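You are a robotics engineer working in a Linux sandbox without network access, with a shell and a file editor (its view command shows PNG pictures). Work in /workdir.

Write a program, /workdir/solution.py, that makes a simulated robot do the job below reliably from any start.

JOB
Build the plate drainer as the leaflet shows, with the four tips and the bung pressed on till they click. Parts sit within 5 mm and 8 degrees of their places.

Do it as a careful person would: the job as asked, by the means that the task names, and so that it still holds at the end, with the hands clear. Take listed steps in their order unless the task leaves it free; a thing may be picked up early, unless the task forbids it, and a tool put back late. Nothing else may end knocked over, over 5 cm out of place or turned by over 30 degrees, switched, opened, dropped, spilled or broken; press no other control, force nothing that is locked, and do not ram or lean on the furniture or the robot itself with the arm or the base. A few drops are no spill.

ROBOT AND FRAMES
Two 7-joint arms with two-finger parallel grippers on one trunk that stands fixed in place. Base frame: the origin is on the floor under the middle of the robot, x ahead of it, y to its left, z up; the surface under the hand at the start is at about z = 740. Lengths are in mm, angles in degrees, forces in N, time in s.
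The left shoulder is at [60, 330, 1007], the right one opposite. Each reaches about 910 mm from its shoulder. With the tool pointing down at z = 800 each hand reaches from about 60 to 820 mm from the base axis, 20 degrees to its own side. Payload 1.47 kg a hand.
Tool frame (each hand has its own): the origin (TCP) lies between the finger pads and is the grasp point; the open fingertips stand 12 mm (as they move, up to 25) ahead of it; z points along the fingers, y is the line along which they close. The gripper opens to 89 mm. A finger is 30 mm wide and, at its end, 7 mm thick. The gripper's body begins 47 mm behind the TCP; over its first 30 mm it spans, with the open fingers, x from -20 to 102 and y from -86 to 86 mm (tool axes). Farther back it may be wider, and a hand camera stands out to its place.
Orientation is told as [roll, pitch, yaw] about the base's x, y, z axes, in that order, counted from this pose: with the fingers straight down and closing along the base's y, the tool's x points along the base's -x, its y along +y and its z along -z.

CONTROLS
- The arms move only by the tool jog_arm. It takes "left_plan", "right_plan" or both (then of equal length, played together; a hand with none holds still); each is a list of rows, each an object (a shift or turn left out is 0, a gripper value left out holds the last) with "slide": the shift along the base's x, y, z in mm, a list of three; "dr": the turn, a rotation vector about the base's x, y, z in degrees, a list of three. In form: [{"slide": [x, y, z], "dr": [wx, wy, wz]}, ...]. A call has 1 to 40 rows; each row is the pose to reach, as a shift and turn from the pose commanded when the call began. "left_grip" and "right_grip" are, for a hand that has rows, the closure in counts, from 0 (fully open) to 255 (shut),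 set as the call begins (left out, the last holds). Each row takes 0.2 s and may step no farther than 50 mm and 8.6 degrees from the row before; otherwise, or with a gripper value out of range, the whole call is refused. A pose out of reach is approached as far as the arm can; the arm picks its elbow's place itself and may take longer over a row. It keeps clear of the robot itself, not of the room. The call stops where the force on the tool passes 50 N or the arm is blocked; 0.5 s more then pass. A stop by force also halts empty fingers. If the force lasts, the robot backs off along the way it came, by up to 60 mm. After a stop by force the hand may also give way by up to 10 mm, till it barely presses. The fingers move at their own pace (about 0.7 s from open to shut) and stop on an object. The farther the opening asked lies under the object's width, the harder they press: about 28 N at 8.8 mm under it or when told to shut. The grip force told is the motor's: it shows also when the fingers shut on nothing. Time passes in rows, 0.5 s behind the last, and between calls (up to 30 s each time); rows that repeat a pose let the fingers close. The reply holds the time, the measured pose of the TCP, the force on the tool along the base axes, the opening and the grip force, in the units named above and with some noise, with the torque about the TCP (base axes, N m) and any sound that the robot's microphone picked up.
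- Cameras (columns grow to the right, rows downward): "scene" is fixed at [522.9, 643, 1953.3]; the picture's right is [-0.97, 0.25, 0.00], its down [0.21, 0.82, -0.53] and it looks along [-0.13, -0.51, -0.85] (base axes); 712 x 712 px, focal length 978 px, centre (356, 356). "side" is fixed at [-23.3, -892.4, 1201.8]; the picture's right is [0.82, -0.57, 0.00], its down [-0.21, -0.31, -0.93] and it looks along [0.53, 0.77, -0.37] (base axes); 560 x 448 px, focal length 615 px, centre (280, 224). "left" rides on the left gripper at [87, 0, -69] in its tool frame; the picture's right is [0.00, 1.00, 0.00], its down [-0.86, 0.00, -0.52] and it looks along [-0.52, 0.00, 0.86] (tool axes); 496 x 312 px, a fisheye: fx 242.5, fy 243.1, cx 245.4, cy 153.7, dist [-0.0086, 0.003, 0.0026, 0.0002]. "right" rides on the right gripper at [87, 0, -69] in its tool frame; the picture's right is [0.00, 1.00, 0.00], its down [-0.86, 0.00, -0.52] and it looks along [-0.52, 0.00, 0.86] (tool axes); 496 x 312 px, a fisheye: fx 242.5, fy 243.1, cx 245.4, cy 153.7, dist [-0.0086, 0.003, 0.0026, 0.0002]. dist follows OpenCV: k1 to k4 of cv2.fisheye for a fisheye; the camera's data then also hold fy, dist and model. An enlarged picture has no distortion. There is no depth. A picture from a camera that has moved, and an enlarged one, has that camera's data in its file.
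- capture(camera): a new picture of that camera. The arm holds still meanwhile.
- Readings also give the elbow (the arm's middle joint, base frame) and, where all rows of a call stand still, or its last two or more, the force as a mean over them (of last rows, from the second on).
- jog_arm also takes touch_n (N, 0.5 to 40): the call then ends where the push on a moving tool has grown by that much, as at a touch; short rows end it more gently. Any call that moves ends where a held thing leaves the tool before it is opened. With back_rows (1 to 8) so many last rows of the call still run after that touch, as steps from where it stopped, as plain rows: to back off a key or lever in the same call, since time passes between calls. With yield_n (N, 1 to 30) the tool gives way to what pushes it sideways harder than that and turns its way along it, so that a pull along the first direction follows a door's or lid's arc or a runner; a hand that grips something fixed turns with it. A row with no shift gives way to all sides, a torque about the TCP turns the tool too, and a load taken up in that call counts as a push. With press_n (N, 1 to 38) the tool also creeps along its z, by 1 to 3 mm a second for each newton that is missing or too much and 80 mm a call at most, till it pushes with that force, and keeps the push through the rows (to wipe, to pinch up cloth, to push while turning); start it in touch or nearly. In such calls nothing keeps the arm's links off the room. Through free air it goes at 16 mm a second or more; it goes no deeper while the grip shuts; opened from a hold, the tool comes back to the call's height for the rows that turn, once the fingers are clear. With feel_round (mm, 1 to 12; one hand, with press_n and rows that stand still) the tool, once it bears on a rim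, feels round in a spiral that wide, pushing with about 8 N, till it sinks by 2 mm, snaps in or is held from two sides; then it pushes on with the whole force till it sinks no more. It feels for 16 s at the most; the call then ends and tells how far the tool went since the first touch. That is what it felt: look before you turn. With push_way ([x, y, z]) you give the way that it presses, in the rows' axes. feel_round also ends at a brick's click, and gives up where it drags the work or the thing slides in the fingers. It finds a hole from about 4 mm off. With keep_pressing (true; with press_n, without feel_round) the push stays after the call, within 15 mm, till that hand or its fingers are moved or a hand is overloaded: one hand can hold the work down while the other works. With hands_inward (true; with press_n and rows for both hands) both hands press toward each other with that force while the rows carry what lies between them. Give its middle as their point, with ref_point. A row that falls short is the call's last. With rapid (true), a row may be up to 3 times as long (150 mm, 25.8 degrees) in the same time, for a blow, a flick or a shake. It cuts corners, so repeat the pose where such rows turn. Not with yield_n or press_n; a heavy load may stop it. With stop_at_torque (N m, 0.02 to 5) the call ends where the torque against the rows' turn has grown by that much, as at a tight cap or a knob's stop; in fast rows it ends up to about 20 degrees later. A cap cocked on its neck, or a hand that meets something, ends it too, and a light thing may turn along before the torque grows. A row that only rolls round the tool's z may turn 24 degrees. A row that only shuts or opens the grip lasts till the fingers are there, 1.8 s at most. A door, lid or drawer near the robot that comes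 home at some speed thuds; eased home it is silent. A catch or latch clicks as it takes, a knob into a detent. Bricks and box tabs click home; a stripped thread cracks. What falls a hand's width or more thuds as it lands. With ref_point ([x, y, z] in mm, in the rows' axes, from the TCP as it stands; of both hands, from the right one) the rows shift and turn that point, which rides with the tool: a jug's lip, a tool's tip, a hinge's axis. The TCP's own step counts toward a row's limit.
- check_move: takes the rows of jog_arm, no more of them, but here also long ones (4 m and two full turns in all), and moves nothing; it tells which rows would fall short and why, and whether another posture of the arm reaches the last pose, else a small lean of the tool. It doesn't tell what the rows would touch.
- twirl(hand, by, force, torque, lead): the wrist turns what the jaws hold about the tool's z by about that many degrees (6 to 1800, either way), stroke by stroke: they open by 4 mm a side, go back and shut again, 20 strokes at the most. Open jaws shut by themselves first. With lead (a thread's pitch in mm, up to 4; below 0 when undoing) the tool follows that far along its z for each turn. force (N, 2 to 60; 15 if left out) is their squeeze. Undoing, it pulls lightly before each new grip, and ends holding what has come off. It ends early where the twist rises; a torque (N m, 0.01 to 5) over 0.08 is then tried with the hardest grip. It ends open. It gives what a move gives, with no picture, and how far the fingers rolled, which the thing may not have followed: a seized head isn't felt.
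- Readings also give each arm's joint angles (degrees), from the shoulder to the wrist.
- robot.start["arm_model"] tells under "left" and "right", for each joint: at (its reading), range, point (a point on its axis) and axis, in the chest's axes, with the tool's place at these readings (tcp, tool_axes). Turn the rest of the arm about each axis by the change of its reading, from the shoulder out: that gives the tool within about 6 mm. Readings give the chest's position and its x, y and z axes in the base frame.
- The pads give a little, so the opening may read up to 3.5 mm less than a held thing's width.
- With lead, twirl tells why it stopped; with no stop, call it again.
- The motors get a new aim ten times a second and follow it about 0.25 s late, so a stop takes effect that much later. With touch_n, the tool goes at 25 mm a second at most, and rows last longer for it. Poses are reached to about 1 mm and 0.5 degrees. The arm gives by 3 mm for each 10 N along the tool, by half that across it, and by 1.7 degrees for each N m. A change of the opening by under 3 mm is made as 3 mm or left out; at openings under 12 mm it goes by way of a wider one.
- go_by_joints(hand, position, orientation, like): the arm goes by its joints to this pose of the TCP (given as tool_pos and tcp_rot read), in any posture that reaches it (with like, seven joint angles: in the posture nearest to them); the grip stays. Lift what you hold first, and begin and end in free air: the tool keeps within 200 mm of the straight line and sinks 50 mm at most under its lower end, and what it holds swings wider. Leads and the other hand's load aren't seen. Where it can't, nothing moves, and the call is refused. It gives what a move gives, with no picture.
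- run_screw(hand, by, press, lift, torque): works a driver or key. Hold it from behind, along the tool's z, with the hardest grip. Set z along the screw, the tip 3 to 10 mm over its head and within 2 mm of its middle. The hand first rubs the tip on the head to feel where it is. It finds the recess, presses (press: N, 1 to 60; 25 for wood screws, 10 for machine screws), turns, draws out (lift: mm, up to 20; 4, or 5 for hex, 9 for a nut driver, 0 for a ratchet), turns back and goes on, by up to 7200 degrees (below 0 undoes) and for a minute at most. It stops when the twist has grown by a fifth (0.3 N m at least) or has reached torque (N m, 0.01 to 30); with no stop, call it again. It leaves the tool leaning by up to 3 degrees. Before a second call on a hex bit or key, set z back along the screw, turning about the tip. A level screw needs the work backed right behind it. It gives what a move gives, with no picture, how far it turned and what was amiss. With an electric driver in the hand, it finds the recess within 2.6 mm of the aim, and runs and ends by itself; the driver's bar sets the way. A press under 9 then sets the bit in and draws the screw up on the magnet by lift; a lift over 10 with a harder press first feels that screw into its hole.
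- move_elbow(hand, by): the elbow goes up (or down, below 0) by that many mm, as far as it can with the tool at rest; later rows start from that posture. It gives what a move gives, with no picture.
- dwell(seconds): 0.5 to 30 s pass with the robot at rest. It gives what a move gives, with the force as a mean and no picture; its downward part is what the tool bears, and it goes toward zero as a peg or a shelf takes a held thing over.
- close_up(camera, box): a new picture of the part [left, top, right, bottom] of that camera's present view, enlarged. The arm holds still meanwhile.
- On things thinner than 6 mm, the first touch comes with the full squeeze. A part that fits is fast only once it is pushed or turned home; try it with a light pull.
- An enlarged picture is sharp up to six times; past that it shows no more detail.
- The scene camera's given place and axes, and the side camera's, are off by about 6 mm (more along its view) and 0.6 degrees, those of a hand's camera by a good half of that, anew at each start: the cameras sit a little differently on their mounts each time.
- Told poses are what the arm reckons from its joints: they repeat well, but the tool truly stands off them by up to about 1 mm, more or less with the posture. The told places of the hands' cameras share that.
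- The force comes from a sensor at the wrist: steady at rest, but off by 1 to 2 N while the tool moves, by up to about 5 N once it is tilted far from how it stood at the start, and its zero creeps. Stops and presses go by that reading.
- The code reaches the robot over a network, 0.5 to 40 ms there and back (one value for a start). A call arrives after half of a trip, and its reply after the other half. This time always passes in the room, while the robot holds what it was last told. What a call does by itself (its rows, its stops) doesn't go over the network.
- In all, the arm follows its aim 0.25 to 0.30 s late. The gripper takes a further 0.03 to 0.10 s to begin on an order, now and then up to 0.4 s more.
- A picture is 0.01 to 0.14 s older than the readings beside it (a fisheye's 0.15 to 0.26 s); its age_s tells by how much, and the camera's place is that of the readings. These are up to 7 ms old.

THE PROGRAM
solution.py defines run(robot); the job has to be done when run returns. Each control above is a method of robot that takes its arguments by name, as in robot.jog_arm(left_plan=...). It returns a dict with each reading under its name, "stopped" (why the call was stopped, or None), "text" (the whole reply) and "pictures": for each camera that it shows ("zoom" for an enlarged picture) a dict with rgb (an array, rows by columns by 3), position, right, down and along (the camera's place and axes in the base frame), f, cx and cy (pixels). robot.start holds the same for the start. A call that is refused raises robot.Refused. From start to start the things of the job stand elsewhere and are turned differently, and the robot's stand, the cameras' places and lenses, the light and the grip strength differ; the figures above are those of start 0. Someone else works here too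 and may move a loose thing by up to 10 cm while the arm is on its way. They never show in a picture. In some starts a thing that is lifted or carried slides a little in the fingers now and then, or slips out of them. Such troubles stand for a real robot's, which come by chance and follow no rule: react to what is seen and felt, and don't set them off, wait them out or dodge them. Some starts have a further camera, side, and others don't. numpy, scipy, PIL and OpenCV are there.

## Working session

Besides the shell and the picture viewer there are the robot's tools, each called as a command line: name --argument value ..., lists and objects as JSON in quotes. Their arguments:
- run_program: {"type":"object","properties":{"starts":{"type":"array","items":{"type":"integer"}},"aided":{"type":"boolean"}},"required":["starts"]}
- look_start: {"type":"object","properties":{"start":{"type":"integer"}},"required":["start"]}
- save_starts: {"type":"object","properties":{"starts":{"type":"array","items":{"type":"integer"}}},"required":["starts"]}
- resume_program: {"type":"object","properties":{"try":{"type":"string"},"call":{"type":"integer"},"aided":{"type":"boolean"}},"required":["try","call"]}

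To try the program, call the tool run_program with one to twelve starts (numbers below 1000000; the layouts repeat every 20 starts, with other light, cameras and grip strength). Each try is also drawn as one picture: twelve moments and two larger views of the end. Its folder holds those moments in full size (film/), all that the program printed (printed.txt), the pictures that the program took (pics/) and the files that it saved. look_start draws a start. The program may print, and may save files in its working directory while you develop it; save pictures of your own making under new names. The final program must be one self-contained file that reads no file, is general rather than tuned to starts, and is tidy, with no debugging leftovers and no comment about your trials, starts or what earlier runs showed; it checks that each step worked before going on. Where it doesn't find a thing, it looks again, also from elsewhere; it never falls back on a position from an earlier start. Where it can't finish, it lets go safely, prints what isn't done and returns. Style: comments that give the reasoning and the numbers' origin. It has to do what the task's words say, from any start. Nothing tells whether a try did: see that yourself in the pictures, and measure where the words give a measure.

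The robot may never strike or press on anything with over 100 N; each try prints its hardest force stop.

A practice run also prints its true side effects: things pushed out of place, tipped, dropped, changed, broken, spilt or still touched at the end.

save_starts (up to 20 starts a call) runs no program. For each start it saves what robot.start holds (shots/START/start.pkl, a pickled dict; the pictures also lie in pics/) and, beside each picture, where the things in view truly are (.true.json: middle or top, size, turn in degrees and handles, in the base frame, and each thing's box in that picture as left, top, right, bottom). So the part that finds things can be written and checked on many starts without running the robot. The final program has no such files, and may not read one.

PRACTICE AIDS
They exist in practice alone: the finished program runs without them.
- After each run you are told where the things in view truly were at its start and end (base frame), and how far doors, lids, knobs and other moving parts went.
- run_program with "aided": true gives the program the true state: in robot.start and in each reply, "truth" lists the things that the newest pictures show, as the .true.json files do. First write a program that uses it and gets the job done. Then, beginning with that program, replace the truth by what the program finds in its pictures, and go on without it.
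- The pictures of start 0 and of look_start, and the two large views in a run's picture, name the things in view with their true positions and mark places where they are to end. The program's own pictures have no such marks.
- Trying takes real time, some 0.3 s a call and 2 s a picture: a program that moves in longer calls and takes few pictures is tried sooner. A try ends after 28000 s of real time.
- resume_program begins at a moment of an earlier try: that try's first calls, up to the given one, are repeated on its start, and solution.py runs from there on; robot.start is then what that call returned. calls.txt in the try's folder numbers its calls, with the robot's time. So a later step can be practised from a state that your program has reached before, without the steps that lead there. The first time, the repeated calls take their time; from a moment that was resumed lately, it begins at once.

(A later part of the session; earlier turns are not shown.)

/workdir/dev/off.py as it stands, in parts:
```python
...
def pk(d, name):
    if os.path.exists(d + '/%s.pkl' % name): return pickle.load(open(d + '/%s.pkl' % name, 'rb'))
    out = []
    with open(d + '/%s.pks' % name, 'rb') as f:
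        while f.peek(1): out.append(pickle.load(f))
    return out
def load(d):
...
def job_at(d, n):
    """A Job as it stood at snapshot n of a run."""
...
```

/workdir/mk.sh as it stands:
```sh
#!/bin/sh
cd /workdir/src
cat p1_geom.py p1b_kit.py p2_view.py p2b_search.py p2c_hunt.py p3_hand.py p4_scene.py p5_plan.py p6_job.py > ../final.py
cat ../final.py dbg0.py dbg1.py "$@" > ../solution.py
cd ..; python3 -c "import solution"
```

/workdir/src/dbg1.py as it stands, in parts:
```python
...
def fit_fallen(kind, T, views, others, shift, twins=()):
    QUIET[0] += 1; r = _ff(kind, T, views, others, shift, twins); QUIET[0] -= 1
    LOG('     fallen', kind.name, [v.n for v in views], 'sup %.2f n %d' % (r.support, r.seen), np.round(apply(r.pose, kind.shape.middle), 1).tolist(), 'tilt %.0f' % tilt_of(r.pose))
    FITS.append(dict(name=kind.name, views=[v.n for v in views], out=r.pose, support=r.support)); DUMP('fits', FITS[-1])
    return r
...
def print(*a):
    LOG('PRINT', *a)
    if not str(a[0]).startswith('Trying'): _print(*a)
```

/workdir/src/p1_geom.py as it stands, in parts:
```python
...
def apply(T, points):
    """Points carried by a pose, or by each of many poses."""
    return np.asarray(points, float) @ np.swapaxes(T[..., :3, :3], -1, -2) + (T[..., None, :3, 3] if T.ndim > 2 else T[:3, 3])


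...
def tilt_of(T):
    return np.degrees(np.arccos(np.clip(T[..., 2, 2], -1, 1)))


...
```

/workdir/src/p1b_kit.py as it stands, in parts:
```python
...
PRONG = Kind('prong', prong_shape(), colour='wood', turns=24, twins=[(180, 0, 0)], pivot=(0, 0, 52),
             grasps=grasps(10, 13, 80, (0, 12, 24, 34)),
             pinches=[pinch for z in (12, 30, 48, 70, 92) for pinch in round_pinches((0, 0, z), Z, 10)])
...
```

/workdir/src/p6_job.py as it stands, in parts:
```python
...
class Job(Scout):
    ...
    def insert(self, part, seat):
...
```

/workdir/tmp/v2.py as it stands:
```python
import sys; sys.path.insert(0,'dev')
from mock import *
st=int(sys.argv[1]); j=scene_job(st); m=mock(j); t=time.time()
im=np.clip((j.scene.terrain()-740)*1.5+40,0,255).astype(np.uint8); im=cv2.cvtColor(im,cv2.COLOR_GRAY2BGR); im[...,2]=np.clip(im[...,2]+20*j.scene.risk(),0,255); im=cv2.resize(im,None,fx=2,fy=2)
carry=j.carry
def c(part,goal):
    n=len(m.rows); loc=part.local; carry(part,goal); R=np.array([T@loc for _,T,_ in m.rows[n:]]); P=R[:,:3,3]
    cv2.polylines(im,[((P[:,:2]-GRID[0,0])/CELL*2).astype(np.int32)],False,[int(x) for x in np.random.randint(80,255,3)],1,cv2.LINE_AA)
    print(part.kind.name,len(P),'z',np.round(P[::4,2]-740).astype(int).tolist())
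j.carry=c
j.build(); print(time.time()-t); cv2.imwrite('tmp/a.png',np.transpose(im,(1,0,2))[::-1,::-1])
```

```bash
cd /workdir && sed -n 321,640p src/p6_job.py
```

```text
            self.sight(hand, part)
        hand.travel(tool(clear), step=12)
        deeper = 1.5 * part.fallen  # what lies flat is pinched with the fingertips on the table
        touched = hand.move(tool(3), tool(-deeper), step=5, touch_n=3 if part.fallen else 4)
        try:
            if touched and hand.missed(tool(0)) > 4:
                raise Trouble(f'the fingers met something on their way to the {part.kind.name}')
            if touched:  # the fingertips swing forward as they shut
                hand.play([hand.aim @ pose((0, 0, min(fingertip(grasp.opening) - fingertip(grasp.width), 0) - 0.2))] * 2)
            self.grab(hand, part, grasp)
            if part.fallen:
                self.work_loose(part)
        except Trouble:
            hand.move(tool(clear), step=10)
            part.lost = part.parent is None
            raise
        self.planner.failed.pop()

    def work_loose(self, part):
        """Lift a fallen part a little. No part weighs 1 N: if the hand then bears more, something else has come along."""
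        hand = part.parent
        start, force = hand.aim, hand.force
        hand.move(raised(start, 12), step=4, touch_n=6)
        self.check_hold(part)
        if hand.missed(raised(start, 12)) > 4 or norm(hand.force - force) > 2.5:
            hand.move(start, step=4)
            self.let_go(part, 0)
            raise Trouble(f'the {part.kind.name} is caught')

    def carry(self, part, goal):
        hand = part.parent
        rows = low_way(self.scene, hand, part, goal)
        if not hand.can_follow(rows):
            self.fly(hand, self.above(hand, goal))
            rows = hand.rows([goal], 18)
        hand.travel(goal, rows=rows)
        self.check_hold(part)

    def hand_over(self, plan):
        giver, taker, part = plan.hand, plan.taker, plan.part
        self.carry(part, plan.via @ plan.grasp.tool)

        def tool(back):
            return part.pose @ plan.second.tool @ pose((0, 0, -back))

        clear = -apply(inv(plan.second.tool), part.kind.shape.edges[:, :3])[:, 2].min() + 35
        self.fly(taker, tool(130), opening=plan.second.opening)
        try:
            for play in (2.0, 0.8):
                taker.travel(tool(clear + 10 * play), step=20)
                fit = self.fit_held(part, [hand.look(part.points) for hand in self.hands], play * np.array([1, 0.5, 1, 1.5, 2, 1.5]))
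                self.confirm(part, fit, 0.3)
            taker.travel(tool(clear), step=10)
            if taker.move(tool(0), step=5, touch_n=4) and taker.missed(tool(0)) > 3:
                raise Trouble(f'the {taker.name} hand could not get round the {part.kind.name}')
            self.grab(taker, part, plan.second)
        except Trouble:
            taker.move(tool(130), step=20)
            raise
        giver.grip(plan.grasp.opening)
        giver.travel(giver.aim @ pose((0, 0, -45)), giver.aim @ pose((0, 0, -120)), step=20)
        self.park(giver)

    def let_go(self, part, back):
        hand, grasp = part.parent, part.grasp
        hand.grip(grasp.opening)
        away = part.pose[:3, :3] @ grasp.back
        part.put(part.pose, None)
        part.grasp, part.lost = None, True
        hand.travel(pose(back * away) @ hand.aim, step=10)
        self.rise(hand)

    def set_down(self, part, where=None):
        hand = part.parent
        self.take_turn(hand)
        if where is None:
            held = replace(part.grasp, tool=inv(part.local))
            cost, where = self.planner.resting_place(hand, part, held, self.planner.free_spots(part))
            if cost == np.inf:
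                raise Trouble(f'there is no room to set the {part.kind.name} down')
        T = where @ inv(part.local)
        self.carry(part, raised(T, 12))
        hand.move(raised(T, -4), step=3, touch_n=3)
        part.grasp = replace(part.grasp, back=where[2, :3])
        self.let_go(part, 30)

    # ---- putting in

    def measure_held(self, part, views, doubtful):
        """Between the pads a part can shift along the tool's x and z and swing about its y, which its
        own hand's camera tells worst. Where it may have slid, the other hand takes a look from the side."""
        along, helper = 0.05 if part.kind is HOOP else 1, self.other(part.parent)
        firm, slid = (along, 0.5, along, 0.8, 0.8 * along, 0.1), (4, 0.5, 4, 0.8, 5, 0.1)
        fit = self.fit_held(part, views, firm)
        doubtful = doubtful or fit.support < 0.6 or self.fit_held(part, views, slid).support > fit.support + 0.2
        if doubtful and (side := self.planner.side_view(helper, part)) is not None:
            with contextlib.suppress(Trouble):
                self.fly(helper, side, opening=89)
                both = self.fit_held(part, [*views, helper.look(part.points)], slid)
                if abs(both.change).max() > 1.5:  # by less than that the two cameras may disagree
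                    self.confirm(part, both, 0.5)
                    fit = self.fit_held(part, views, firm)
            self.park(helper)
        self.confirm(part, fit, 0.45)

    def measure_seat(self, hand, part, seat, doubtful):
        wide = hand.look()
        if not self.measure_on_table(self.base, [wide]):
            self.find_again(self.base)
            raise Trouble('the base had been moved')
        mouth = apply(raised(seat.pose, seat.depth - 8), part.kind.shape.edges[:, :3] * (1.3, 1.3, 0))
        close = [hand.look(np.vstack([part.points, mouth]))]
        if close[0].focal[0] < 800 and part.kind is not HOOP:
            eye = wide.camera[:3, 3]
            close.append(hand.look(mouth[[norm(mouth - eye, axis=1).argmin()]]))
        for host in seat.hosts:
            if host is self.base:
                self.measure_on_table(host, [wide, *close])
            elif not self.measure(host, close, self.play_of(host), 0.35):
                raise Trouble(f'the {host.kind.name} is not in its place')
        self.measure_held(part, close, doubtful)
        if part.kind is HOOP:
            self.measure_leg(hand, part, seat)

    def measure_leg(self, hand, hoop, seat):
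        """Hold the leg nearest to the camera half in front of its hole and see how much it covers."""
        eye = (hand.pose @ hand.mount)[:3, 3]
        side = np.sign(apply(inv(hoop.pose), eye)[0])
        rail, local = min(zip(seat.hosts, seat.locals), key=lambda pair: norm(pair[0].pose[:3, 3] - eye))
        for beyond in (0, 4, -4, 8, -8):
            hole, eye = apply(rail.pose, (local[0, 3], 0, 21.3)), (hand.pose @ hand.mount)[:3, 3]
            edge = apply(hoop.pose, (side * (44.4 + beyond), 0, 0))
            goal = hole + (eye - edge) * 10 / (eye - edge)[2]
            hand.travel(flat(*goal - edge) @ hand.pose, step=8)
            view = hand.look([hole])
            self.measure(rail, [view], (0.4, 0.4, 0.1, 0.05, 0.05, 0.05), 0.35)
            shift = shift_over_hole(view, HOOP.shape, hoop.pose, apply(rail.pose, (local[0, 3], 0, 21.3)))
            if shift is not None:
                return hoop.put(flat(*0.95 * shift) @ hoop.pose, hand)

    @staticmethod
    def play_of(part):
        """Seated parts have half a millimetre of play; slender ones may lean in it by up to 3 degrees."""
        lean = 1.5 if part.kind in (PRONG, HOOP, TIP) else 0.3
        return 0.6, 0.6, 0.4, lean, lean, 0.6

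    def lower(self, hand, T, depth, force):
        """From `depth` + 3 above `T` down to a touch; slowly where the part enters and where it lands."""
        heights = np.r_[np.arange(depth + 1.5, depth - 5, -1.5), np.arange(depth - 8, 4, -5), np.arange(3, -4.5, -1.5)]
        heights = np.minimum.accumulate(heights)
        touched = hand.play([raised(T, h) for h in heights[heights < hand.aim[2, 3] - T[2, 3]]], touch_n=force)
        return touched, hand.pose[2, 3] - T[2, 3]

    def press(self, hand, part, force):
        """Returns whether the part clicked on and has not popped off again."""
        hand.play([hand.aim] * 8, press_n=force, push_way=[0, 0, -1])
        heard = hand.state['text']
        for _ in range(6):  # the arm is a spring of 0.3 mm/N that stays wound up after a press
            if hand.force[2] > 2.5:
                hand.play([raised(hand.aim, 0.3 * hand.force[2])] * 3)
                heard += hand.state['text']
        self.check_hold(part)
        return re.findall(r'\b(snap|click|pop)', heard)[-1:] in (['snap'], ['click'])

    def push_home(self, hand, part, T, depth, left):
        """After a first touch short of the bottom, push on a little harder for as long as that gains anything."""
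        for tries in range(5):
            before, (touched, left) = left, self.lower(hand, T, depth, 6)
            self.check_hold(part)
            if not touched or left < 3 or (tries and before - left < 1):
                break
        return left

    def insert(self, part, seat):
        hand, kind = part.parent, part.kind
        turn = self.planner.best_turn(hand, part, seat.pose, replace(part.grasp, tool=inv(part.local)))[1]
        if turn is None:
            part.tries = 2
            raise Trouble(f'the {kind.name} cannot be brought to its place as it is held')

        def tool(height, nudge=(0, 0)):
            return raised(seat.pose, height) @ flat(*nudge, 0) @ turn @ inv(part.local)

        def hover():
            """The more the hand leans, the more steeply it looks down: draw back so that the part does not hide its seat."""
            T = tool(seat.depth + 16)
            return flat(*-20 * T[:2, 2], 0) @ T

        part.fallen, part.tries = False, part.tries + 1
        self.take_turn(hand)
        self.carry(part, hover())
        for attempt, nudge in enumerate(NUDGES):
            self.measure_seat(hand, part, seat, attempt % 3 == 2)
            hand.travel(tool(seat.depth + 8, nudge), step=8)
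            hand.travel(tool(seat.depth + 3, nudge), step=5)
            touched, left = self.lower(hand, tool(0, nudge), seat.depth, 3)
            self.check_hold(part)
            if kind.press:  # no harder than need be: on a rim, 20 N roll a tip round between the pads
                part.clicked = self.press(hand, part, kind.press + 2.5 * (attempt // 2))
            elif touched and left > 3:
                left = self.push_home(hand, part, tool(0, nudge), seat.depth, left)
            if part.clicked or (not kind.press and left < min(seat.depth / 2, 9)):
                break
            hand.travel(tool(seat.depth + 10), hover(), step=15)
            self.check_hold(part)
        else:
            raise Trouble(f'the {kind.name} does not go in')
        self.let_go(part, 30)
        if part.clicked or left < 3:  # else it stays lost till a look from all sides has settled it
            seat.take(part)
            part.lost = False
            if not self.measure(part, [hand.look(part.points)], self.play_of(part), 0.3):
                self.doubt(seat)
            elif kind is HOOP:
                seat.take(part)  # it leans at the least touch

    def doubt(self, seat):
        seat.part.put(seat.part.pose, None)
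        seat.part.lost, seat.part = True, None

    # ---- step by step

    def held(self):
        """The part that is in a hand, if any. One that has slipped out is lost from now on."""
        for part in self.scene.things:
            if part.grasp and part.parent.opening < part.grasp.width / 2:
                part.put(part.pose, None)
                part.grasp, part.lost = None, True
        return next((part for part in self.scene.things if part.grasp), None)

    def advance(self, seat):
        """Do the next thing that brings a part nearer to this seat."""
        held, lost = self.held(), [thing for thing in self.scene.things if thing.lost]
        if held and (held.fallen or held.tries > 1):
            self.set_down(held)
        elif held:
            self.insert(held, seat)
        elif lost:
            self.locate(lost[0])
        elif not self.scene.loose(seat.kind):
            self.find_missing(self.survey(SURVEY))
            if not self.scene.loose(seat.kind):
                raise Trouble(f'a {seat.kind.name} was not found')
        else:
            plan = self.planner.plan(seat)
            self.pick(plan)
            if plan.taker:
                self.hand_over(plan)
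            if plan.taker or plan.via is None:
                self.insert(plan.part, seat)
            else:
                self.set_down(plan.part, plan.via)

    def inspect(self):
        """Look round the whole drainer: a part that is no longer in its seat counts as lost."""
        views = self.circle(self.base.middle + (0, 0, 50), 4)
        if not self.measure_on_table(self.base, views, 0.35):
            return self.find_again(self.base)
        for seat in itertools.chain(*self.scene.steps):
            fit = Fit(seat.kind.shape, seat.part.pose, views, self.play_of(seat.part), seat.part.pose, self.around(seat.part))
            if fit.seen > 12 and fit.support < 0.25:
                self.doubt(seat)

    def fill_seats(self):
        """In the leaflet's order. A part that drops takes two or three steps more, so 25 are ample for one seat."""
        steps = collections.Counter()
        while seats := self.scene.open_seats():
            steps[seats[0]] += 1
            try:
                self.advance(seats[0])
            except Trouble as trouble:
                steps[seats[0], str(trouble)] += 1
                if steps[seats[0], str(trouble)] > 6:
                    raise
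                print(f'Trying again: {trouble}.')
            if steps[seats[0]] > 25:
                raise Hopeless(f'the {seats[0].kind.name} could not be put in')

    def build(self):
        self.fill_seats()
        self.inspect()
        self.fill_seats()

    def withdraw(self):
        """Set down what is still held, if need be right where it is, and take both hands away."""
        with contextlib.suppress(Trouble):
            if part := self.held():
                self.set_down(part)
        with contextlib.suppress(Trouble):
            if part := self.held():
                part.parent.move(raised(part.parent.aim, TABLE - 5 - part.points[:, 2].min()), step=10, touch_n=3)
                self.let_go(part, 30)
        for hand in self.hands:
            with contextlib.suppress(Trouble):
                self.park(hand)


def run(robot):
    job = Job(robot)
    try:
        job.take_stock()
        job.build()
        print('The plate drainer is built.')
    except (Trouble, Hopeless) as reason:
        missing = collections.Counter(seat.kind.name for seat in job.scene.open_seats())
        print(f'Stopped: {reason}. Not put in:', ', '.join(f'{n} x {name}' for name, n in missing.items()) or 'any part')
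    finally:
        job.withdraw()
```

```bash
cd /workdir && cat dev/off.py && cat src/dbg0.py src/dbg1.py src/e_drop2.py src/e_drop.py && cat dev/sum.py && cat > tmp/x7.py <<'E'
import sys; sys.path.insert(0,'dev')
from off import *
d='runs/021_start1'; H,V=load(d); F=pk(d,'fits'); S=pk(d,'snaps')
n=max(k for k,s in enumerate(S) if s['view']<=112); j,_=job_at(d,n)
T=[f for f in F if f['views']==[112,113,114,115]][1]['out']
print(tilt_of(T), apply(T,PRONG.shape.middle))
for shift in (2.5,1.5,1.5):
    f=fit_fallen(PRONG,T,V[116:119],j.scene,shift,PRONG.twins); T=f.pose; print(f.support,tilt_of(f.pose),apply(f.pose,PRONG.shape.middle), f.seen)
for f in F:
    if f['views']==[116,117,118]: print('old', f.get('support'), tilt_of(f['out']), apply(f['out'],PRONG.shape.middle))
E
./mk.sh && python3 tmp/x7.py
```

```text
"""Offline harness: loads the program's sources and the saved views of a run."""
import pickle, glob, time, json, sys, os
def build(*names):
    return ''.join(open('/workdir/src/%s.py' % n).read() for n in names)
exec(compile(build('p1_geom', 'p1b_kit', 'p2_view', 'p2b_search', 'p2c_hunt', 'p3_hand', 'p4_scene', 'p5_plan', 'p6_job'), 'lib', 'exec'))
np.set_printoptions(suppress=True, precision=2, linewidth=170)
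class FH: pass
def pk(d, name):
    if os.path.exists(d + '/%s.pkl' % name): return pickle.load(open(d + '/%s.pkl' % name, 'rb'))
    out = []
    with open(d + '/%s.pks' % name, 'rb') as f:
        while f.peek(1): out.append(pickle.load(f))
    return out
def load(d):
    L = pk(d, 'views'); H = {}; V = []
    for n, e in enumerate(L):
        h = H.get(e['hand'])
        if h is None:
            h = H[e['hand']] = FH(); h.name = e['hand']; h.mount = e['mount']; h.grey = np.array([128., 128, 128]); h.told = e['mount']
        h.pose, h.opening = e['tool'], e['opening']
        v = View(h, dict(e['pic'], rgb=cv2.imread(d + '/v%03d.png' % n)[:, :, ::-1].copy())); v.tag = e['tag']; v.n = n; v.e = e; V.append(v)
    return H, V
def truth(st):
    T = {}
    for f in glob.glob('/workdir/shots/%d/pics/*.true.json' % (st % 20)):
        for t in json.load(open(f))['things']: T[t['name'], tuple(t['centre'])] = t
    return list(T.values())
def draw(v, items, sc=1.5):
    im = cv2.resize(v.rgb[:, :, ::-1], None, fx=sc, fy=sc, interpolation=cv2.INTER_CUBIC)
    for k, (s, T) in enumerate(items):
        for q in Outline(v, s, T, T, []).pixels:
            cv2.circle(im, tuple((((q + .5) * sc - .5) * 16).astype(int)), 12, [(0, 0, 255), (0, 255, 0), (255, 0, 255), (0, 255, 255)][k % 4], -1, cv2.LINE_AA, 4)
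    return im
def sheet(ims, cols, name='/workdir/tmp/a.png'):
    h = max(i.shape[0] for i in ims); w = max(i.shape[1] for i in ims)
    M = np.zeros((-(-len(ims) // cols) * h, cols * w, 3), np.uint8)
    for k, i in enumerate(ims): M[k // cols * h:k // cols * h + i.shape[0], k % cols * w:k % cols * w + i.shape[1]] = i
    cv2.imwrite(name, M)
RUNS = sorted(glob.glob('/workdir/runs/00[78]_start*'), key=lambda d: int(d.split('start')[1]))

KINDS = {k.name: k for k in [LEAFLET, BASE, RAIL, HOOP, BUNG, PRONG, TIP, HOLDER, DIVIDER] + [s[0] for s in KIT if s[2]]}
class Rb:
    class Refused(Exception): pass
def job_at(d, n):
    """A Job as it stood at snapshot n of a run."""
    S = pk(d, 'snaps')[n]; r = Rb(); r.start = pickle.load(open('/workdir/shots/0/start.pkl', 'rb')); j = Job(r); sc = j.scene
    for k in ('clutter', 'safe'): setattr(sc, k, np.unpackbits(S[k])[:GRID[..., 0].size].reshape(GRID.shape[:2]))
    for e in S['things']:
        t = Thing(KINDS[e['kind']], e['pose']); t.lost, t.fallen = e['lost'], e['fallen']; sc.things.append(t)
    j.base = sc.things[0]; sc.steps = leaflet_steps(j.base); seats = list(itertools.chain(*sc.steps))
    for e, t in zip(S['things'], sc.things):
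        pass
    for kind in (RAIL, HOOP, BUNG, PRONG, TIP, HOLDER, DIVIDER):
        for e, t in zip(S['things'], sc.things):
            if e['seat'] is not None and t.kind is kind: min([s for s in seats if s.kind is kind and all(s.hosts)], key=lambda s: norm(apply(s.pose, kind.shape.middle) - t.middle)).part = t
    return j, S


# ================= development only
import pickle, time
VIEWS = []
def DUMP(name, x):
    with open(name + '.pks', 'ab') as f: pickle.dump(x, f)
def LOG(*a):
    with open('log.txt', 'a') as f: __import__('builtins').print(*a, file=f)
_look, _play = Hand.look, Hand.play
def look(self, points=None):
    v = _look(self, points); v.n = len(VIEWS)
    VIEWS.append(dict(hand=self.name, tool=v.tool, opening=self.opening, mount=self.mount, t=self.state['t'], tag=TAG[0],
                      pic=dict(f=v.focal[0], fy=v.focal[1], cx=v.centre[0] + .5, cy=v.centre[1] + .5, dist=v.dist)))
    cv2.imwrite('v%03d.png' % v.n, v.rgb[:, :, ::-1]); DUMP('views', VIEWS[-1])
    LOG('   look v%03d' % v.n, self.name, TAG[0])
    return v
def play(self, rows, opening=None, **o):
    r = _play(self, rows, opening, **o); s = self.state; h = self.name
    extra = [l[:90] for l in s['text'].split('\n') if l and not l.startswith(('left_', 'right_', 'chest', 't:', 'left joints', 'right joints'))]
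    miss = inv(rows[-1]) @ self.pose
    LOG('   %s t%.1f n%d' % (h[0], s['t'], len(rows)), s[h + '_tool_pos'], 'hd%.0f ln%.0f' % (yaw_of(self.pose @ DOWN), tilt_of(self.pose @ DOWN)), 'miss', np.round(twist(miss), 1).tolist(),
        'F', s[h + '_ft_force'], 'op', s[h + '_opening'], 'J%s P%s' % (np.int32(self.joints).tolist(), np.int32(self.posture(self.pose)).tolist()), o or '', extra or '')
    return r
_call = Hand.call
def call(self, control, **a):
    r = _call(self, control, **a)
    if control == 'check_move' and 'fall short' in r['text'] or control == 'go_by_joints': LOG('   CALL', control, self.state[self.name + '_joint angles'], r['text'][:500].replace('\n', ' | '))
    return r
Hand.call = call
TAG = ['']
Hand.look, Hand.play = look, play
import traceback
_fit = Fit.__init__
QUIET = [0]
def fit_init(self, shape, T, views, play, axes=None, others=()):
    _fit(self, shape, T, views, play, axes, others)
    if not QUIET[0]:
        name = next((k.name for k in ALLK if k.shape is shape), 'other')
        LOG('     fit', name, [getattr(v, 'n', -1) for v in views], 'sup %.2f n %d' % (self.support, self.seen), np.round(self.change, 1).tolist())
        FITS.append(dict(name=name, T=T, views=[getattr(v, 'n', -1) for v in views], play=play, axes=self.axes, out=self.pose, support=self.support,
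                         others=[(next((k.name for k in ALLK if k.shape is s), None), w) for s, w in others]))
        DUMP('fits', FITS[-1])
FITS = []
Fit.__init__ = fit_init
ALLK = [LEAFLET, BASE, RAIL, HOOP, BUNG, PRONG, TIP, HOLDER, DIVIDER] + [s[0] for s in KIT if s[2]]
_search = search
def search(look, views, count, others, *a, **k):
    QUIET[0] += 1; r = _search(look, views, count, others, *a, **k); QUIET[0] -= 1
    LOG('  search', look.colour, look.height, [('%.2f/%.2f' % (m, f.support), np.round(twist(f.pose)).astype(int).tolist()) for m, f in r])
    return r
def _wrap(name, C=None):
    C = C or Job; f = getattr(C, name)
    def g(self, *a, **k):
        kind = next((x.kind.name for x in a if hasattr(x, 'kind')), '') or next((x.part.kind.name for x in a if isinstance(x, Plan)), '')
        TAG[0] = name + ' ' + kind
        LOG('==', name, kind, 't=%.0f' % self.hands[0].state['t'])
        t0 = time.process_time()
        if name in ('locate', 'plan', 'inspect'): snap(name)
        try: r = f(self, *a, **k)
        except Trouble as t: LOG('!! TROUBLE in', name, t); raise
        if isinstance(r, Plan): LOG('   plan', r.hand.name, 'cost %.1f' % r.cost, 'lean %.0f' % tilt_of(r.grasp.tool @ DOWN), 'at', np.round(r.part.pose[:3, 3]).tolist(), 'w', r.grasp.width, 'world lean %.0f' % tilt_of(r.part.pose @ r.grasp.tool @ DOWN), 'HANDOVER' if r.taker else 'SETDOWN' if r.via is not None else '', '%.1fs' % (time.process_time() - t0))
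        return r
    setattr(C, name, g)
for _n in ('calibrate', 'survey', 'pick', 'insert', 'find_again', 'locate', 'hand_over', 'set_down', 'inspect'): _wrap(_n)
_wrap('plan', Planner)
JOB, SNAPS = [], []
_init = Job.__init__
def init(self, robot): _init(self, robot); JOB.append(self)
Job.__init__ = init
def snap(name):
    j = JOB[0]; sc = j.scene; seats = list(itertools.chain(*sc.steps))
    SNAPS.append(dict(what=name, view=len(VIEWS), grey={h.name: h.grey for h in j.hands}, hands=[h.pose for h in j.hands], clutter=np.packbits(sc.clutter), safe=np.packbits(sc.safe),
        things=[dict(kind=t.kind.name, pose=t.pose, lost=t.lost, fallen=t.fallen, stand=t.parent is not None, seat=next((k for k, s in enumerate(seats) if s.part is t), None)) for t in sc.things]))
    DUMP('snaps', SNAPS[-1]); LOG('   snap', len(SNAPS) - 1)
_guesses = Volume.guesses
def guesses(self, count):
    r = _guesses(self, count); LOG('   guesses', [('%.2f' % s, np.round(apply(T, self.kind.shape.middle)).astype(int).tolist()) for s, T in r]); return r
Volume.guesses = guesses
_ff = fit_fallen
def fit_fallen(kind, T, views, others, shift, twins=()):
    QUIET[0] += 1; r = _ff(kind, T, views, others, shift, twins); QUIET[0] -= 1
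    LOG('     fallen', kind.name, [v.n for v in views], 'sup %.2f n %d' % (r.support, r.seen), np.round(apply(r.pose, kind.shape.middle), 1).tolist(), 'tilt %.0f' % tilt_of(r.pose))
    FITS.append(dict(name=kind.name, views=[v.n for v in views], out=r.pose, support=r.support)); DUMP('fits', FITS[-1])
    return r
_note = Job.note
def note(self, part, T):
    _note(self, part, T); LOG('   FOUND', part.kind.name, np.round(part.middle).tolist(), 'tilt %.0f' % tilt_of(T), 'seated' if part.parent else 'fallen' if part.fallen else 'standing')
Job.note = note
_soh = shift_over_hole
def shift_over_hole(*a):
    r = _soh(*a); LOG('   LEG', r); return r
_lower = Job.lower
def lower(self, hand, T, depth, *a):
    r = _lower(self, hand, T, depth, *a); LOG('   LOWER touched', bool(r[0]), 'left %.1f of %.1f' % (r[1], depth)); return r
Job.lower = lower
_run = run
def run(robot):
    try: _run(robot)
    except Exception: LOG(traceback.format_exc()); print(traceback.format_exc()[-700:])
_print = print
def print(*a):
    LOG('PRINT', *a)
    if not str(a[0]).startswith('Trying'): _print(*a)
# deliberate drops for development: each part of these kinds once, 1.3 to 5.5 s after lift-off; seats that cannot be filled are skipped
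import random as _r
DROP = dict(p=1.0, kinds=('bung', 'prong', 'tip', 'holder', 'divider'), rng=None, done=set())
_carry = Job.carry
def carry(self, part, goal):
    hand = part.parent
    rng = DROP['rng'] = DROP['rng'] or _r.Random(int(self.base.pose[0, 3] * 1000))
    if id(part) in DROP['done'] or part.kind.name not in DROP['kinds']: return _carry(self, part, goal)
    DROP['done'].add(id(part))
    if rng.random() > DROP['p']: return _carry(self, part, goal)
    rows = low_way(self.scene, hand, part, goal); k = rng.randrange(5, min(len(rows), 27) + 1)
    hand.follow(rows[:k - 1]); hand.play((rows[k - 1:] + [goal] * 3)[:3], opening=part.grasp.width + 9)
    hand.play([raised(hand.aim, 25)] * 2)
    hand.move(raised(hand.aim, 30)); hand.grip(0); LOG('   DROPPED at row %d of %d' % (k, len(rows)), np.round(part.middle).tolist())
    raise Trouble('test drop')
Job.carry = carry
_fill = Job.fill_seats
def fill_seats(self):
    for _ in range(8):
        try: return _fill(self)
        except (Trouble, Hopeless) as e:
            seat = self.scene.open_seats()[0]; print('SKIP', seat.kind.name, e)
            if self.held(): raise
            for t in self.scene.things:
                if t.lost and t.kind is seat.kind: self.scene.things.remove(t); break
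            else:
                for t in self.scene.things:
                    if t.fallen and t.kind is seat.kind: t.kind = replace(t.kind); t.fallen = False; break
            for row in self.scene.steps:
                row[:] = [s for s in row if s is not seat and seat not in s.bearers]
Job.fill_seats = fill_seats
# deliberate drops for development
import random as _r
DROP = dict(p=0.3, kinds=None, armed=None, rng=None, done=set())
_carry = Job.carry
def carry(self, part, goal):
    hand = part.parent
    rng = DROP['rng'] = DROP['rng'] or _r.Random(int(self.base.pose[0, 3] * 1000))
    if id(part) in DROP['done'] or rng.random() > DROP['p'] or (DROP['kinds'] and part.kind.name not in DROP['kinds']): return _carry(self, part, goal)
    DROP['done'].add(id(part))
    rows = low_way(self.scene, hand, part, goal); k = rng.randrange(3, len(rows) + 1)
    hand.travel(rows[k - 1], rows=rows[:k]); hand.play((rows[k:] + [goal] * 2)[:2], opening=part.grasp.width + 9)
    if hand.aim[2, 3] < CRUISE + 20: hand.play([raised(hand.aim, 25)] * 2)
    hand.move(raised(hand.aim, 30)); hand.grip(0); LOG('   DROPPED at row %d of %d' % (k, len(rows)), np.round(part.middle).tolist())
    raise Trouble('test drop')
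Job.carry = carry
import sys,glob,re
for d in sorted(glob.glob('/workdir/runs/%s*'%sys.argv[1]),key=lambda d:int(d.split('start')[1])):
    out='##'+d.split('_')[-1]; last=None; tr=0
    for l in open(d+'/log.txt'):
        w=l.split(); s=None
        if not w: continue
        if w[0]=='==' and w[1]=='plan': kind=w[2]
        elif w[0]=='plan': s=' |%s/%s%s%s'%(kind[:3],w[1][0],re.search(r'world lean (\d+)',l)[1],' HO' if 'HANDOVER' in l else ' SD' if 'SETDOWN' in l else '')
        elif w[0]=='LOWER': s=' %.0f'%float(w[4])
        elif w[0]=='SLID': s=' SLID'
        elif w[0]=='DROPPED': s=' DROP'
        elif w[0]=='FOUND': s=' F'+''.join(w[2:5]).replace('.0','')+'t'+w[6]+w[7][:2]
        elif w[0]=='==' and w[1] in('set_down','find_again'): s=' '+w[1]
        elif w[0]=='PRINT' and 'test drop' not in l: s=' !'+re.sub(r'Trying again: |the ','',l[6:].strip())[:60]+'!'
        elif w[0]=='Traceback': s=' CRASH'
        elif 'heard:' in l: s=' <%s>'%re.search(r'heard: ([a-z, ]*)',l)[1]
        if 'left the tool' in l: s=(s or '')+' SLIP'
        if s and not(s==last and s.startswith(' !')): out+=s
        last=s or last
    print(out)
179.8532085847478 [479.05 -99.19 794.9 ]
0.5235007192325853 0.10867138325596001 [482.93 -97.02 806.08] 346
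0.5245331607083514 0.11867707551325472 [482.95 -97.02 806.48] 346
0.52887765214514 0.14632291914206313 [482.95 -97.02 806.74] 344
old 0.9001150851921305 179.88206195605744 [478.08 -99.6  794.48]
old 0.8995561642254574 179.8818635113445 [478.08 -99.6  794.47]
```

```bash
cd /workdir && sed -i "s/^n=max(k/for v in V[:119]: v.hand.mount=v.e['mount']\nn=max(k/" tmp/x7.py && python3 tmp/x7.py && (time python3 tmp/v2.py 3 | tail -5)
```

```text
179.8532085847478 [479.05 -99.19 794.9 ]
0.9039109267179168 0.1347680934179996 [478.07 -99.58 803.82] 358
0.9038984820323188 0.1347095978443184 [478.07 -99.58 803.81] 358
0.9039051078995558 0.13449337117040605 [478.07 -99.58 803.81] 358
old 0.9001150851921305 179.88206195605744 [478.08 -99.6  794.48]
old 0.8995561642254574 179.8818635113445 [478.08 -99.6  794.47]
tip 34 z [7, 41, 41, 14, 14, 67, 108, 139, 137]
holder 18 z [10, 40, 40, 40, 35]
divider 20 z [15, 37, 40, 101, 110]
divider 20 z [15, 37, 40, 101, 110]
12.321921348571777
real	0m13.024s
user	0m10.666s
sys	0m2.338s
```

```bash
cd /workdir && ./mk.sh e_drop2.py
```

```text
(no output)
```

run_program --starts '[1,11,12,13]'

```text
start 1: the program ran to its end; ended at 1387 s after 953 calls; force stops 0; side effects: none; picture: runs/023_start1/film.png
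truly, at the start (base frame, mm): drip base middle [437.0, 37.0, 754.0], turned -91.0 degrees; hoop rail middle [285.0, 153.0, 751.0], turned -91.0 degrees; hoop rail middle [273.0, -89.0, 751.0], turned -92.0 degrees; plate hoop middle [358.0, 275.0, 798.0], turned 3.0 degrees; plate hoop middle [392.0, 277.0, 798.0], turned 3.0 degrees; plate hoop middle [426.0, 278.0, 798.0], turned 3.0 degrees; plate hoop middle [460.0, 280.0, 798.0], turned 3.0 degrees; plate hoop middle [494.0, 282.0, 798.0], turned 3.0 degrees; plate hoop middle [528.0, 283.0, 798.0], turned 3.0 degrees; glass prong middle [362.0, -176.0, 801.0], turned -92.0 degrees; glass prong middle [406.0, -177.0, 801.0], turned -92.0 degrees; glass prong middle [450.0, -179.0, 801.0], turned -92.0 degrees; glass prong middle [494.0, -181.0, 801.0], turned -92.0 degrees; cutlery holder middle [620.0, -354.0, 784.0], turned 6.0 degrees; cutlery divider middle [492.0, -268.0, 795.0], turned -104.0 degrees; cutlery divider middle [527.0, -277.0, 795.0], turned -104.0 degrees
truly, at the end (base frame, mm): drip base middle [437.0, 37.0, 754.0], turned -91.0 degrees; hoop rail middle [439.0, 75.0, 758.0], turned -91.0 degrees; hoop rail middle [355.0, 76.0, 758.0], turned -91.0 degrees; plate hoop middle [398.0, 150.0, 801.0], turned -91.0 degrees; plate hoop middle [398.0, 121.0, 801.0], turned 89.0 degrees; plate hoop middle [398.0, 90.0, 801.0], turned 90.0 degrees; plate hoop middle [397.0, 60.0, 801.0], turned 90.0 degrees; plate hoop middle [397.0, 30.0, 801.0], turned 90.0 degrees; plate hoop middle [397.0, 0.0, 801.0], turned 89.0 degrees; glass prong middle [506.0, 168.0, 804.0], turned -144.0 degrees; glass prong middle [505.0, -24.0, 804.0], turned -97.0 degrees; glass prong middle [506.0, 40.0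, 804.0], turned -88.0 degrees; glass prong middle [506.0, 105.0, 804.0], turned -52.0 degrees; cutlery holder middle [437.0, -154.0, 790.0], turned 86.0 degrees; cutlery divider middle [492.0, -268.0, 795.0], turned -104.0 degrees; cutlery divider middle [527.0, -277.0, 795.0], turned -104.0 degrees
SKIP tip no hand can get at the tip
SKIP tip no hand can get at the tip
SKIP holder no hand can get at the holder
  return _methods._mean(a, axis=axis, dtype=dtype,
  ret = ret.dtype.type(ret / rcount)
irect(parts, at_seat)
  File "solution.py", line 1413, in direct
    if cost + grasp.cost < best.cost and cost + at_seat(hand, grasp) < best.cost:
                                                ~~~~~~~^^^^^^^^^^^^^
  File "solution.py", line 1397, in at_seat
    return grasp.cost + self.best_turn(hand, parts[0], seat.pose, grasp)[0]
                                                       ^^^^^^^^^
  File "solution.py", line 1186, in pose
    return raised(flat(*np.mean([T[:3, 3] for T in entries], axis=0), yaw_of(entries[0])), -self.depth)
                  ~~~~^^^^^^^^^^^^^^^^^^^^^^^^^^^^^^^^^^^^^^^^^^^^^^^^^^^^^^^^^^^^^^^^^^^
TypeError: Value after * must be an iterable, not numpy.float64

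start 11: the program ran to its end; ended at 2928 s after 2199 calls; force stops 0; side effects: none; picture: runs/023_start11/film.png
truly, at the start (base frame, mm): drip base middle [469.0, -84.0, 754.0], turned 85.0 degrees; hoop rail middle [308.0, 24.0, 751.0], turned 88.0 degrees; hoop rail middle [318.0, -232.0, 751.0], turned -88.0 degrees; plate hoop middle [438.0, 174.0, 798.0], turned -3.0 degrees; plate hoop middle [472.0, 172.0, 798.0], turned -3.0 degrees; plate hoop middle [506.0, 170.0, 798.0], turned -3.0 degrees; plate hoop middle [540.0, 168.0, 798.0], turned -3.0 degrees; plate hoop middle [574.0, 166.0, 798.0], turned -3.0 degrees; plate hoop middle [608.0, 165.0, 798.0], turned -3.0 degrees; glass prong middle [456.0, -300.0, 801.0], turned -89.0 degrees; glass prong middle [500.0, -299.0, 801.0], turned -89.0 degrees; glass prong middle [544.0, -298.0, 801.0], turned -89.0 degrees; glass prong middle [588.0, -297.0, 801.0], turned -89.0 degrees; cutlery holder middle [558.0, -421.0, 784.0], turned -168.0 degrees; cutlery divider middle [380.0, -405.0, 795.0], turned -94.0 degrees; cutlery divider middle [416.0, -407.0, 795.0], turned -94.0 degrees
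truly, at the end (base frame, mm): drip base middle [468.0, -84.0, 754.0], turned 85.0 degrees; hoop rail middle [547.0, -129.0, 758.0], turned 85.0 degrees; hoop rail middle [463.0, -122.0, 758.0], turned -95.0 degrees; plate hoop middle [499.0, -198.0, 801.0], turned -95.0 degrees; plate hoop middle [502.0, -170.0, 801.0], turned -95.0 degrees; plate hoop middle [504.0, -140.0, 801.0], turned 85.0 degrees; plate hoop middle [507.0, -110.0, 801.0], turned 85.0 degrees; plate hoop middle [509.0, -80.0, 801.0], turned 85.0 degrees; plate hoop middle [511.0, -51.0, 801.0], turned 86.0 degrees; glass prong middle [390.0, -210.0, 804.0], turned -63.0 degrees; glass prong middle [394.0, -146.0, 804.0], turned -55.0 degrees; glass prong middle [400.0, -83.0, 804.0], turned -24.0 degrees; glass prong middle [405.0, -19.0, 804.0], turned -173.0 degrees; cutlery holder middle [514.0, 29.0, 791.0], turned -95.0 degrees; cutlery divider middle [499.0, 31.0, 802.0], turned -95.0 degrees; cutlery divider middle [528.0, 27.0, 802.0], turned 85.0 degrees
SKIP bung no hand can get at the bung
SKIP tip no hand can get at the tip
SKIP tip the tip could not be put in
The plate drainer is built.

start 12: the program ran to its end; ended at 2984 s after 2108 calls; force stops 0; side effects: none; picture: runs/023_start12/film.png
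truly, at the start (base frame, mm): drip base middle [593.0, -40.0, 754.0], turned -90.0 degrees; hoop rail middle [433.0, 83.0, 751.0], turned -96.0 degrees; hoop rail middle [412.0, -255.0, 751.0], turned -91.0 degrees; plate hoop middle [555.0, 289.0, 798.0], turned -10.0 degrees; plate hoop middle [588.0, 283.0, 798.0], turned -10.0 degrees; plate hoop middle [622.0, 277.0, 798.0], turned -10.0 degrees; plate hoop middle [655.0, 272.0, 798.0], turned -10.0 degrees; plate hoop middle [689.0, 266.0, 798.0], turned -10.0 degrees; plate hoop middle [722.0, 260.0, 798.0], turned -10.0 degrees; glass prong middle [512.0, -244.0, 801.0], turned -90.0 degrees; glass prong middle [556.0, -245.0, 801.0], turned -90.0 degrees; glass prong middle [600.0, -245.0, 801.0], turned -90.0 degrees; glass prong middle [644.0, -245.0, 801.0], turned -90.0 degrees; cutlery holder middle [673.0, -353.0, 784.0], turned 142.0 degrees; cutlery divider middle [545.0, -332.0, 795.0], turned -63.0 degrees; cutlery divider middle [577.0, -316.0, 795.0], turned -63.0 degrees
truly, at the end (base frame, mm): drip base middle [593.0, -39.0, 754.0], turned -90.0 degrees; hoop rail middle [595.0, -1.0, 758.0], turned -90.0 degrees; hoop rail middle [511.0, -1.0, 758.0], turned -90.0 degrees; plate hoop middle [553.0, -76.0, 801.0], turned -90.0 degrees; plate hoop middle [554.0, -46.0, 801.0], turned -91.0 degrees; plate hoop middle [554.0, -18.0, 801.0], turned -90.0 degrees; plate hoop middle [554.0, 14.0, 801.0], turned -90.0 degrees; plate hoop middle [554.0, 44.0, 801.0], turned -90.0 degrees; plate hoop middle [554.0, 74.0, 801.0], turned -90.0 degrees; glass prong middle [660.0, 93.0, 804.0], turned -101.0 degrees; glass prong middle [659.0, -39.0, 804.0], turned 93.0 degrees; glass prong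 middle [661.0, -100.0, 804.0], turned 121.0 degrees; glass prong middle [661.0, 29.0, 804.0], turned -171.0 degrees; cutlery holder middle [673.0, -353.0, 784.0], turned 142.0 degrees; cutlery divider middle [545.0, -332.0, 795.0], turned -63.0 degrees; cutlery divider middle [577.0, -316.0, 795.0], turned -63.0 degrees
SKIP tip the tip is not in the fingers as it was
Stopped: the tip is not in the fingers as it was. Not put in: 2 x tip, 1 x holder, 2 x divider

start 13: the program ran to its end; ended at 520 s after 403 calls; force stops 9, the hardest at 64 N; side effects: sump poppet tipped; sump poppet was pushed out of place; sump nut was pushed out of place; picture: runs/023_start13/film.png
truly, at the start (base frame, mm): drip base middle [558.0, 5.0, 754.0], turned -93.0 degrees; hoop rail middle [377.0, 149.0, 751.0], turned -95.0 degrees; hoop rail middle [362.0, -118.0, 751.0], turned -74.0 degrees; plate hoop middle [458.0, 280.0, 798.0], turned 0.0 degrees; plate hoop middle [492.0, 280.0, 798.0], turned 0.0 degrees; plate hoop middle [526.0, 280.0, 798.0], turned 0.0 degrees; plate hoop middle [560.0, 280.0, 798.0], turned 0.0 degrees; plate hoop middle [594.0, 280.0, 798.0], turned 0.0 degrees; plate hoop middle [628.0, 280.0, 798.0], turned 0.0 degrees; glass prong middle [479.0, -203.0, 801.0], turned -89.0 degrees; glass prong middle [523.0, -203.0, 801.0], turned -89.0 degrees; glass prong middle [567.0, -202.0, 801.0], turned -89.0 degrees; glass prong middle [611.0, -201.0, 801.0], turned -89.0 degrees; cutlery holder middle [756.0, -268.0, 784.0], turned 29.0 degrees; cutlery divider middle [576.0, -280.0, 795.0], turned -106.0 degrees; cutlery divider middle [611.0, -290.0, 795.0], turned -106.0 degrees
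truly, at the end (base frame, mm): drip base middle [524.0, 38.0, 754.0], turned 5.0 degrees; hoop rail middle [494.0, -47.0, 758.0], turned 5.0 degrees; hoop rail middle [486.0, 37.0, 758.0], turned 5.0 degrees; plate hoop middle [565.0, 2.0, 801.0], turned -175.0 degrees; plate hoop middle [535.0, -1.0, 801.0], turned -175.0 degrees; plate hoop middle [505.0, -4.0, 801.0], turned -175.0 degrees; plate hoop middle [475.0, -7.0, 801.0], turned -175.0 degrees; plate hoop middle [445.0, -10.0, 801.0], turned -175.0 degrees; plate hoop middle [418.0, -12.0, 801.0], turned -175.0 degrees; glass prong middle [479.0, -203.0, 801.0], turned -89.0 degrees; glass prong middle [523.0, -203.0, 801.0], turned -89.0 degrees; glass prong middle [567.0, -202.0, 801.0], turned -89.0 degrees; glass prong middle [611.0, -201.0, 801.0], turned -89.0 degrees; cutlery holder middle [756.0, -268.0, 784.0], turned 29.0 degrees; cutlery divider middle [576.0, -280.0, 795.0], turned -106.0 degrees; cutlery divider middle [611.0, -290.0, 795.0], turned -106.0 degrees
SKIP bung the left hand did not arrive (out of reach)
Stopped: the left hand did not arrive (out of reach). Not put in: 1 x bung, 4 x prong, 4 x tip, 1 x holder, 2 x divider
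```

```bash
cd /workdir && python3 dev/sum.py 023
```

```text
Traceback (most recent call last):
  File "/workdir/dev/sum.py", line 8, in <module>
    elif w[0]=='plan': s=' |%s/%s%s%s'%(kind[:3],w[1][0],re.search(r'world lean (\d+)',l)[1],' HO' if 'HANDOVER' in l else ' SD' if 'SETDOWN' in l else '')
                                                         ~~~~~~~~~~~~~~~~~~~~~~~~~~~~~~~~^^^
TypeError: 'NoneType' object is not subscriptable
```

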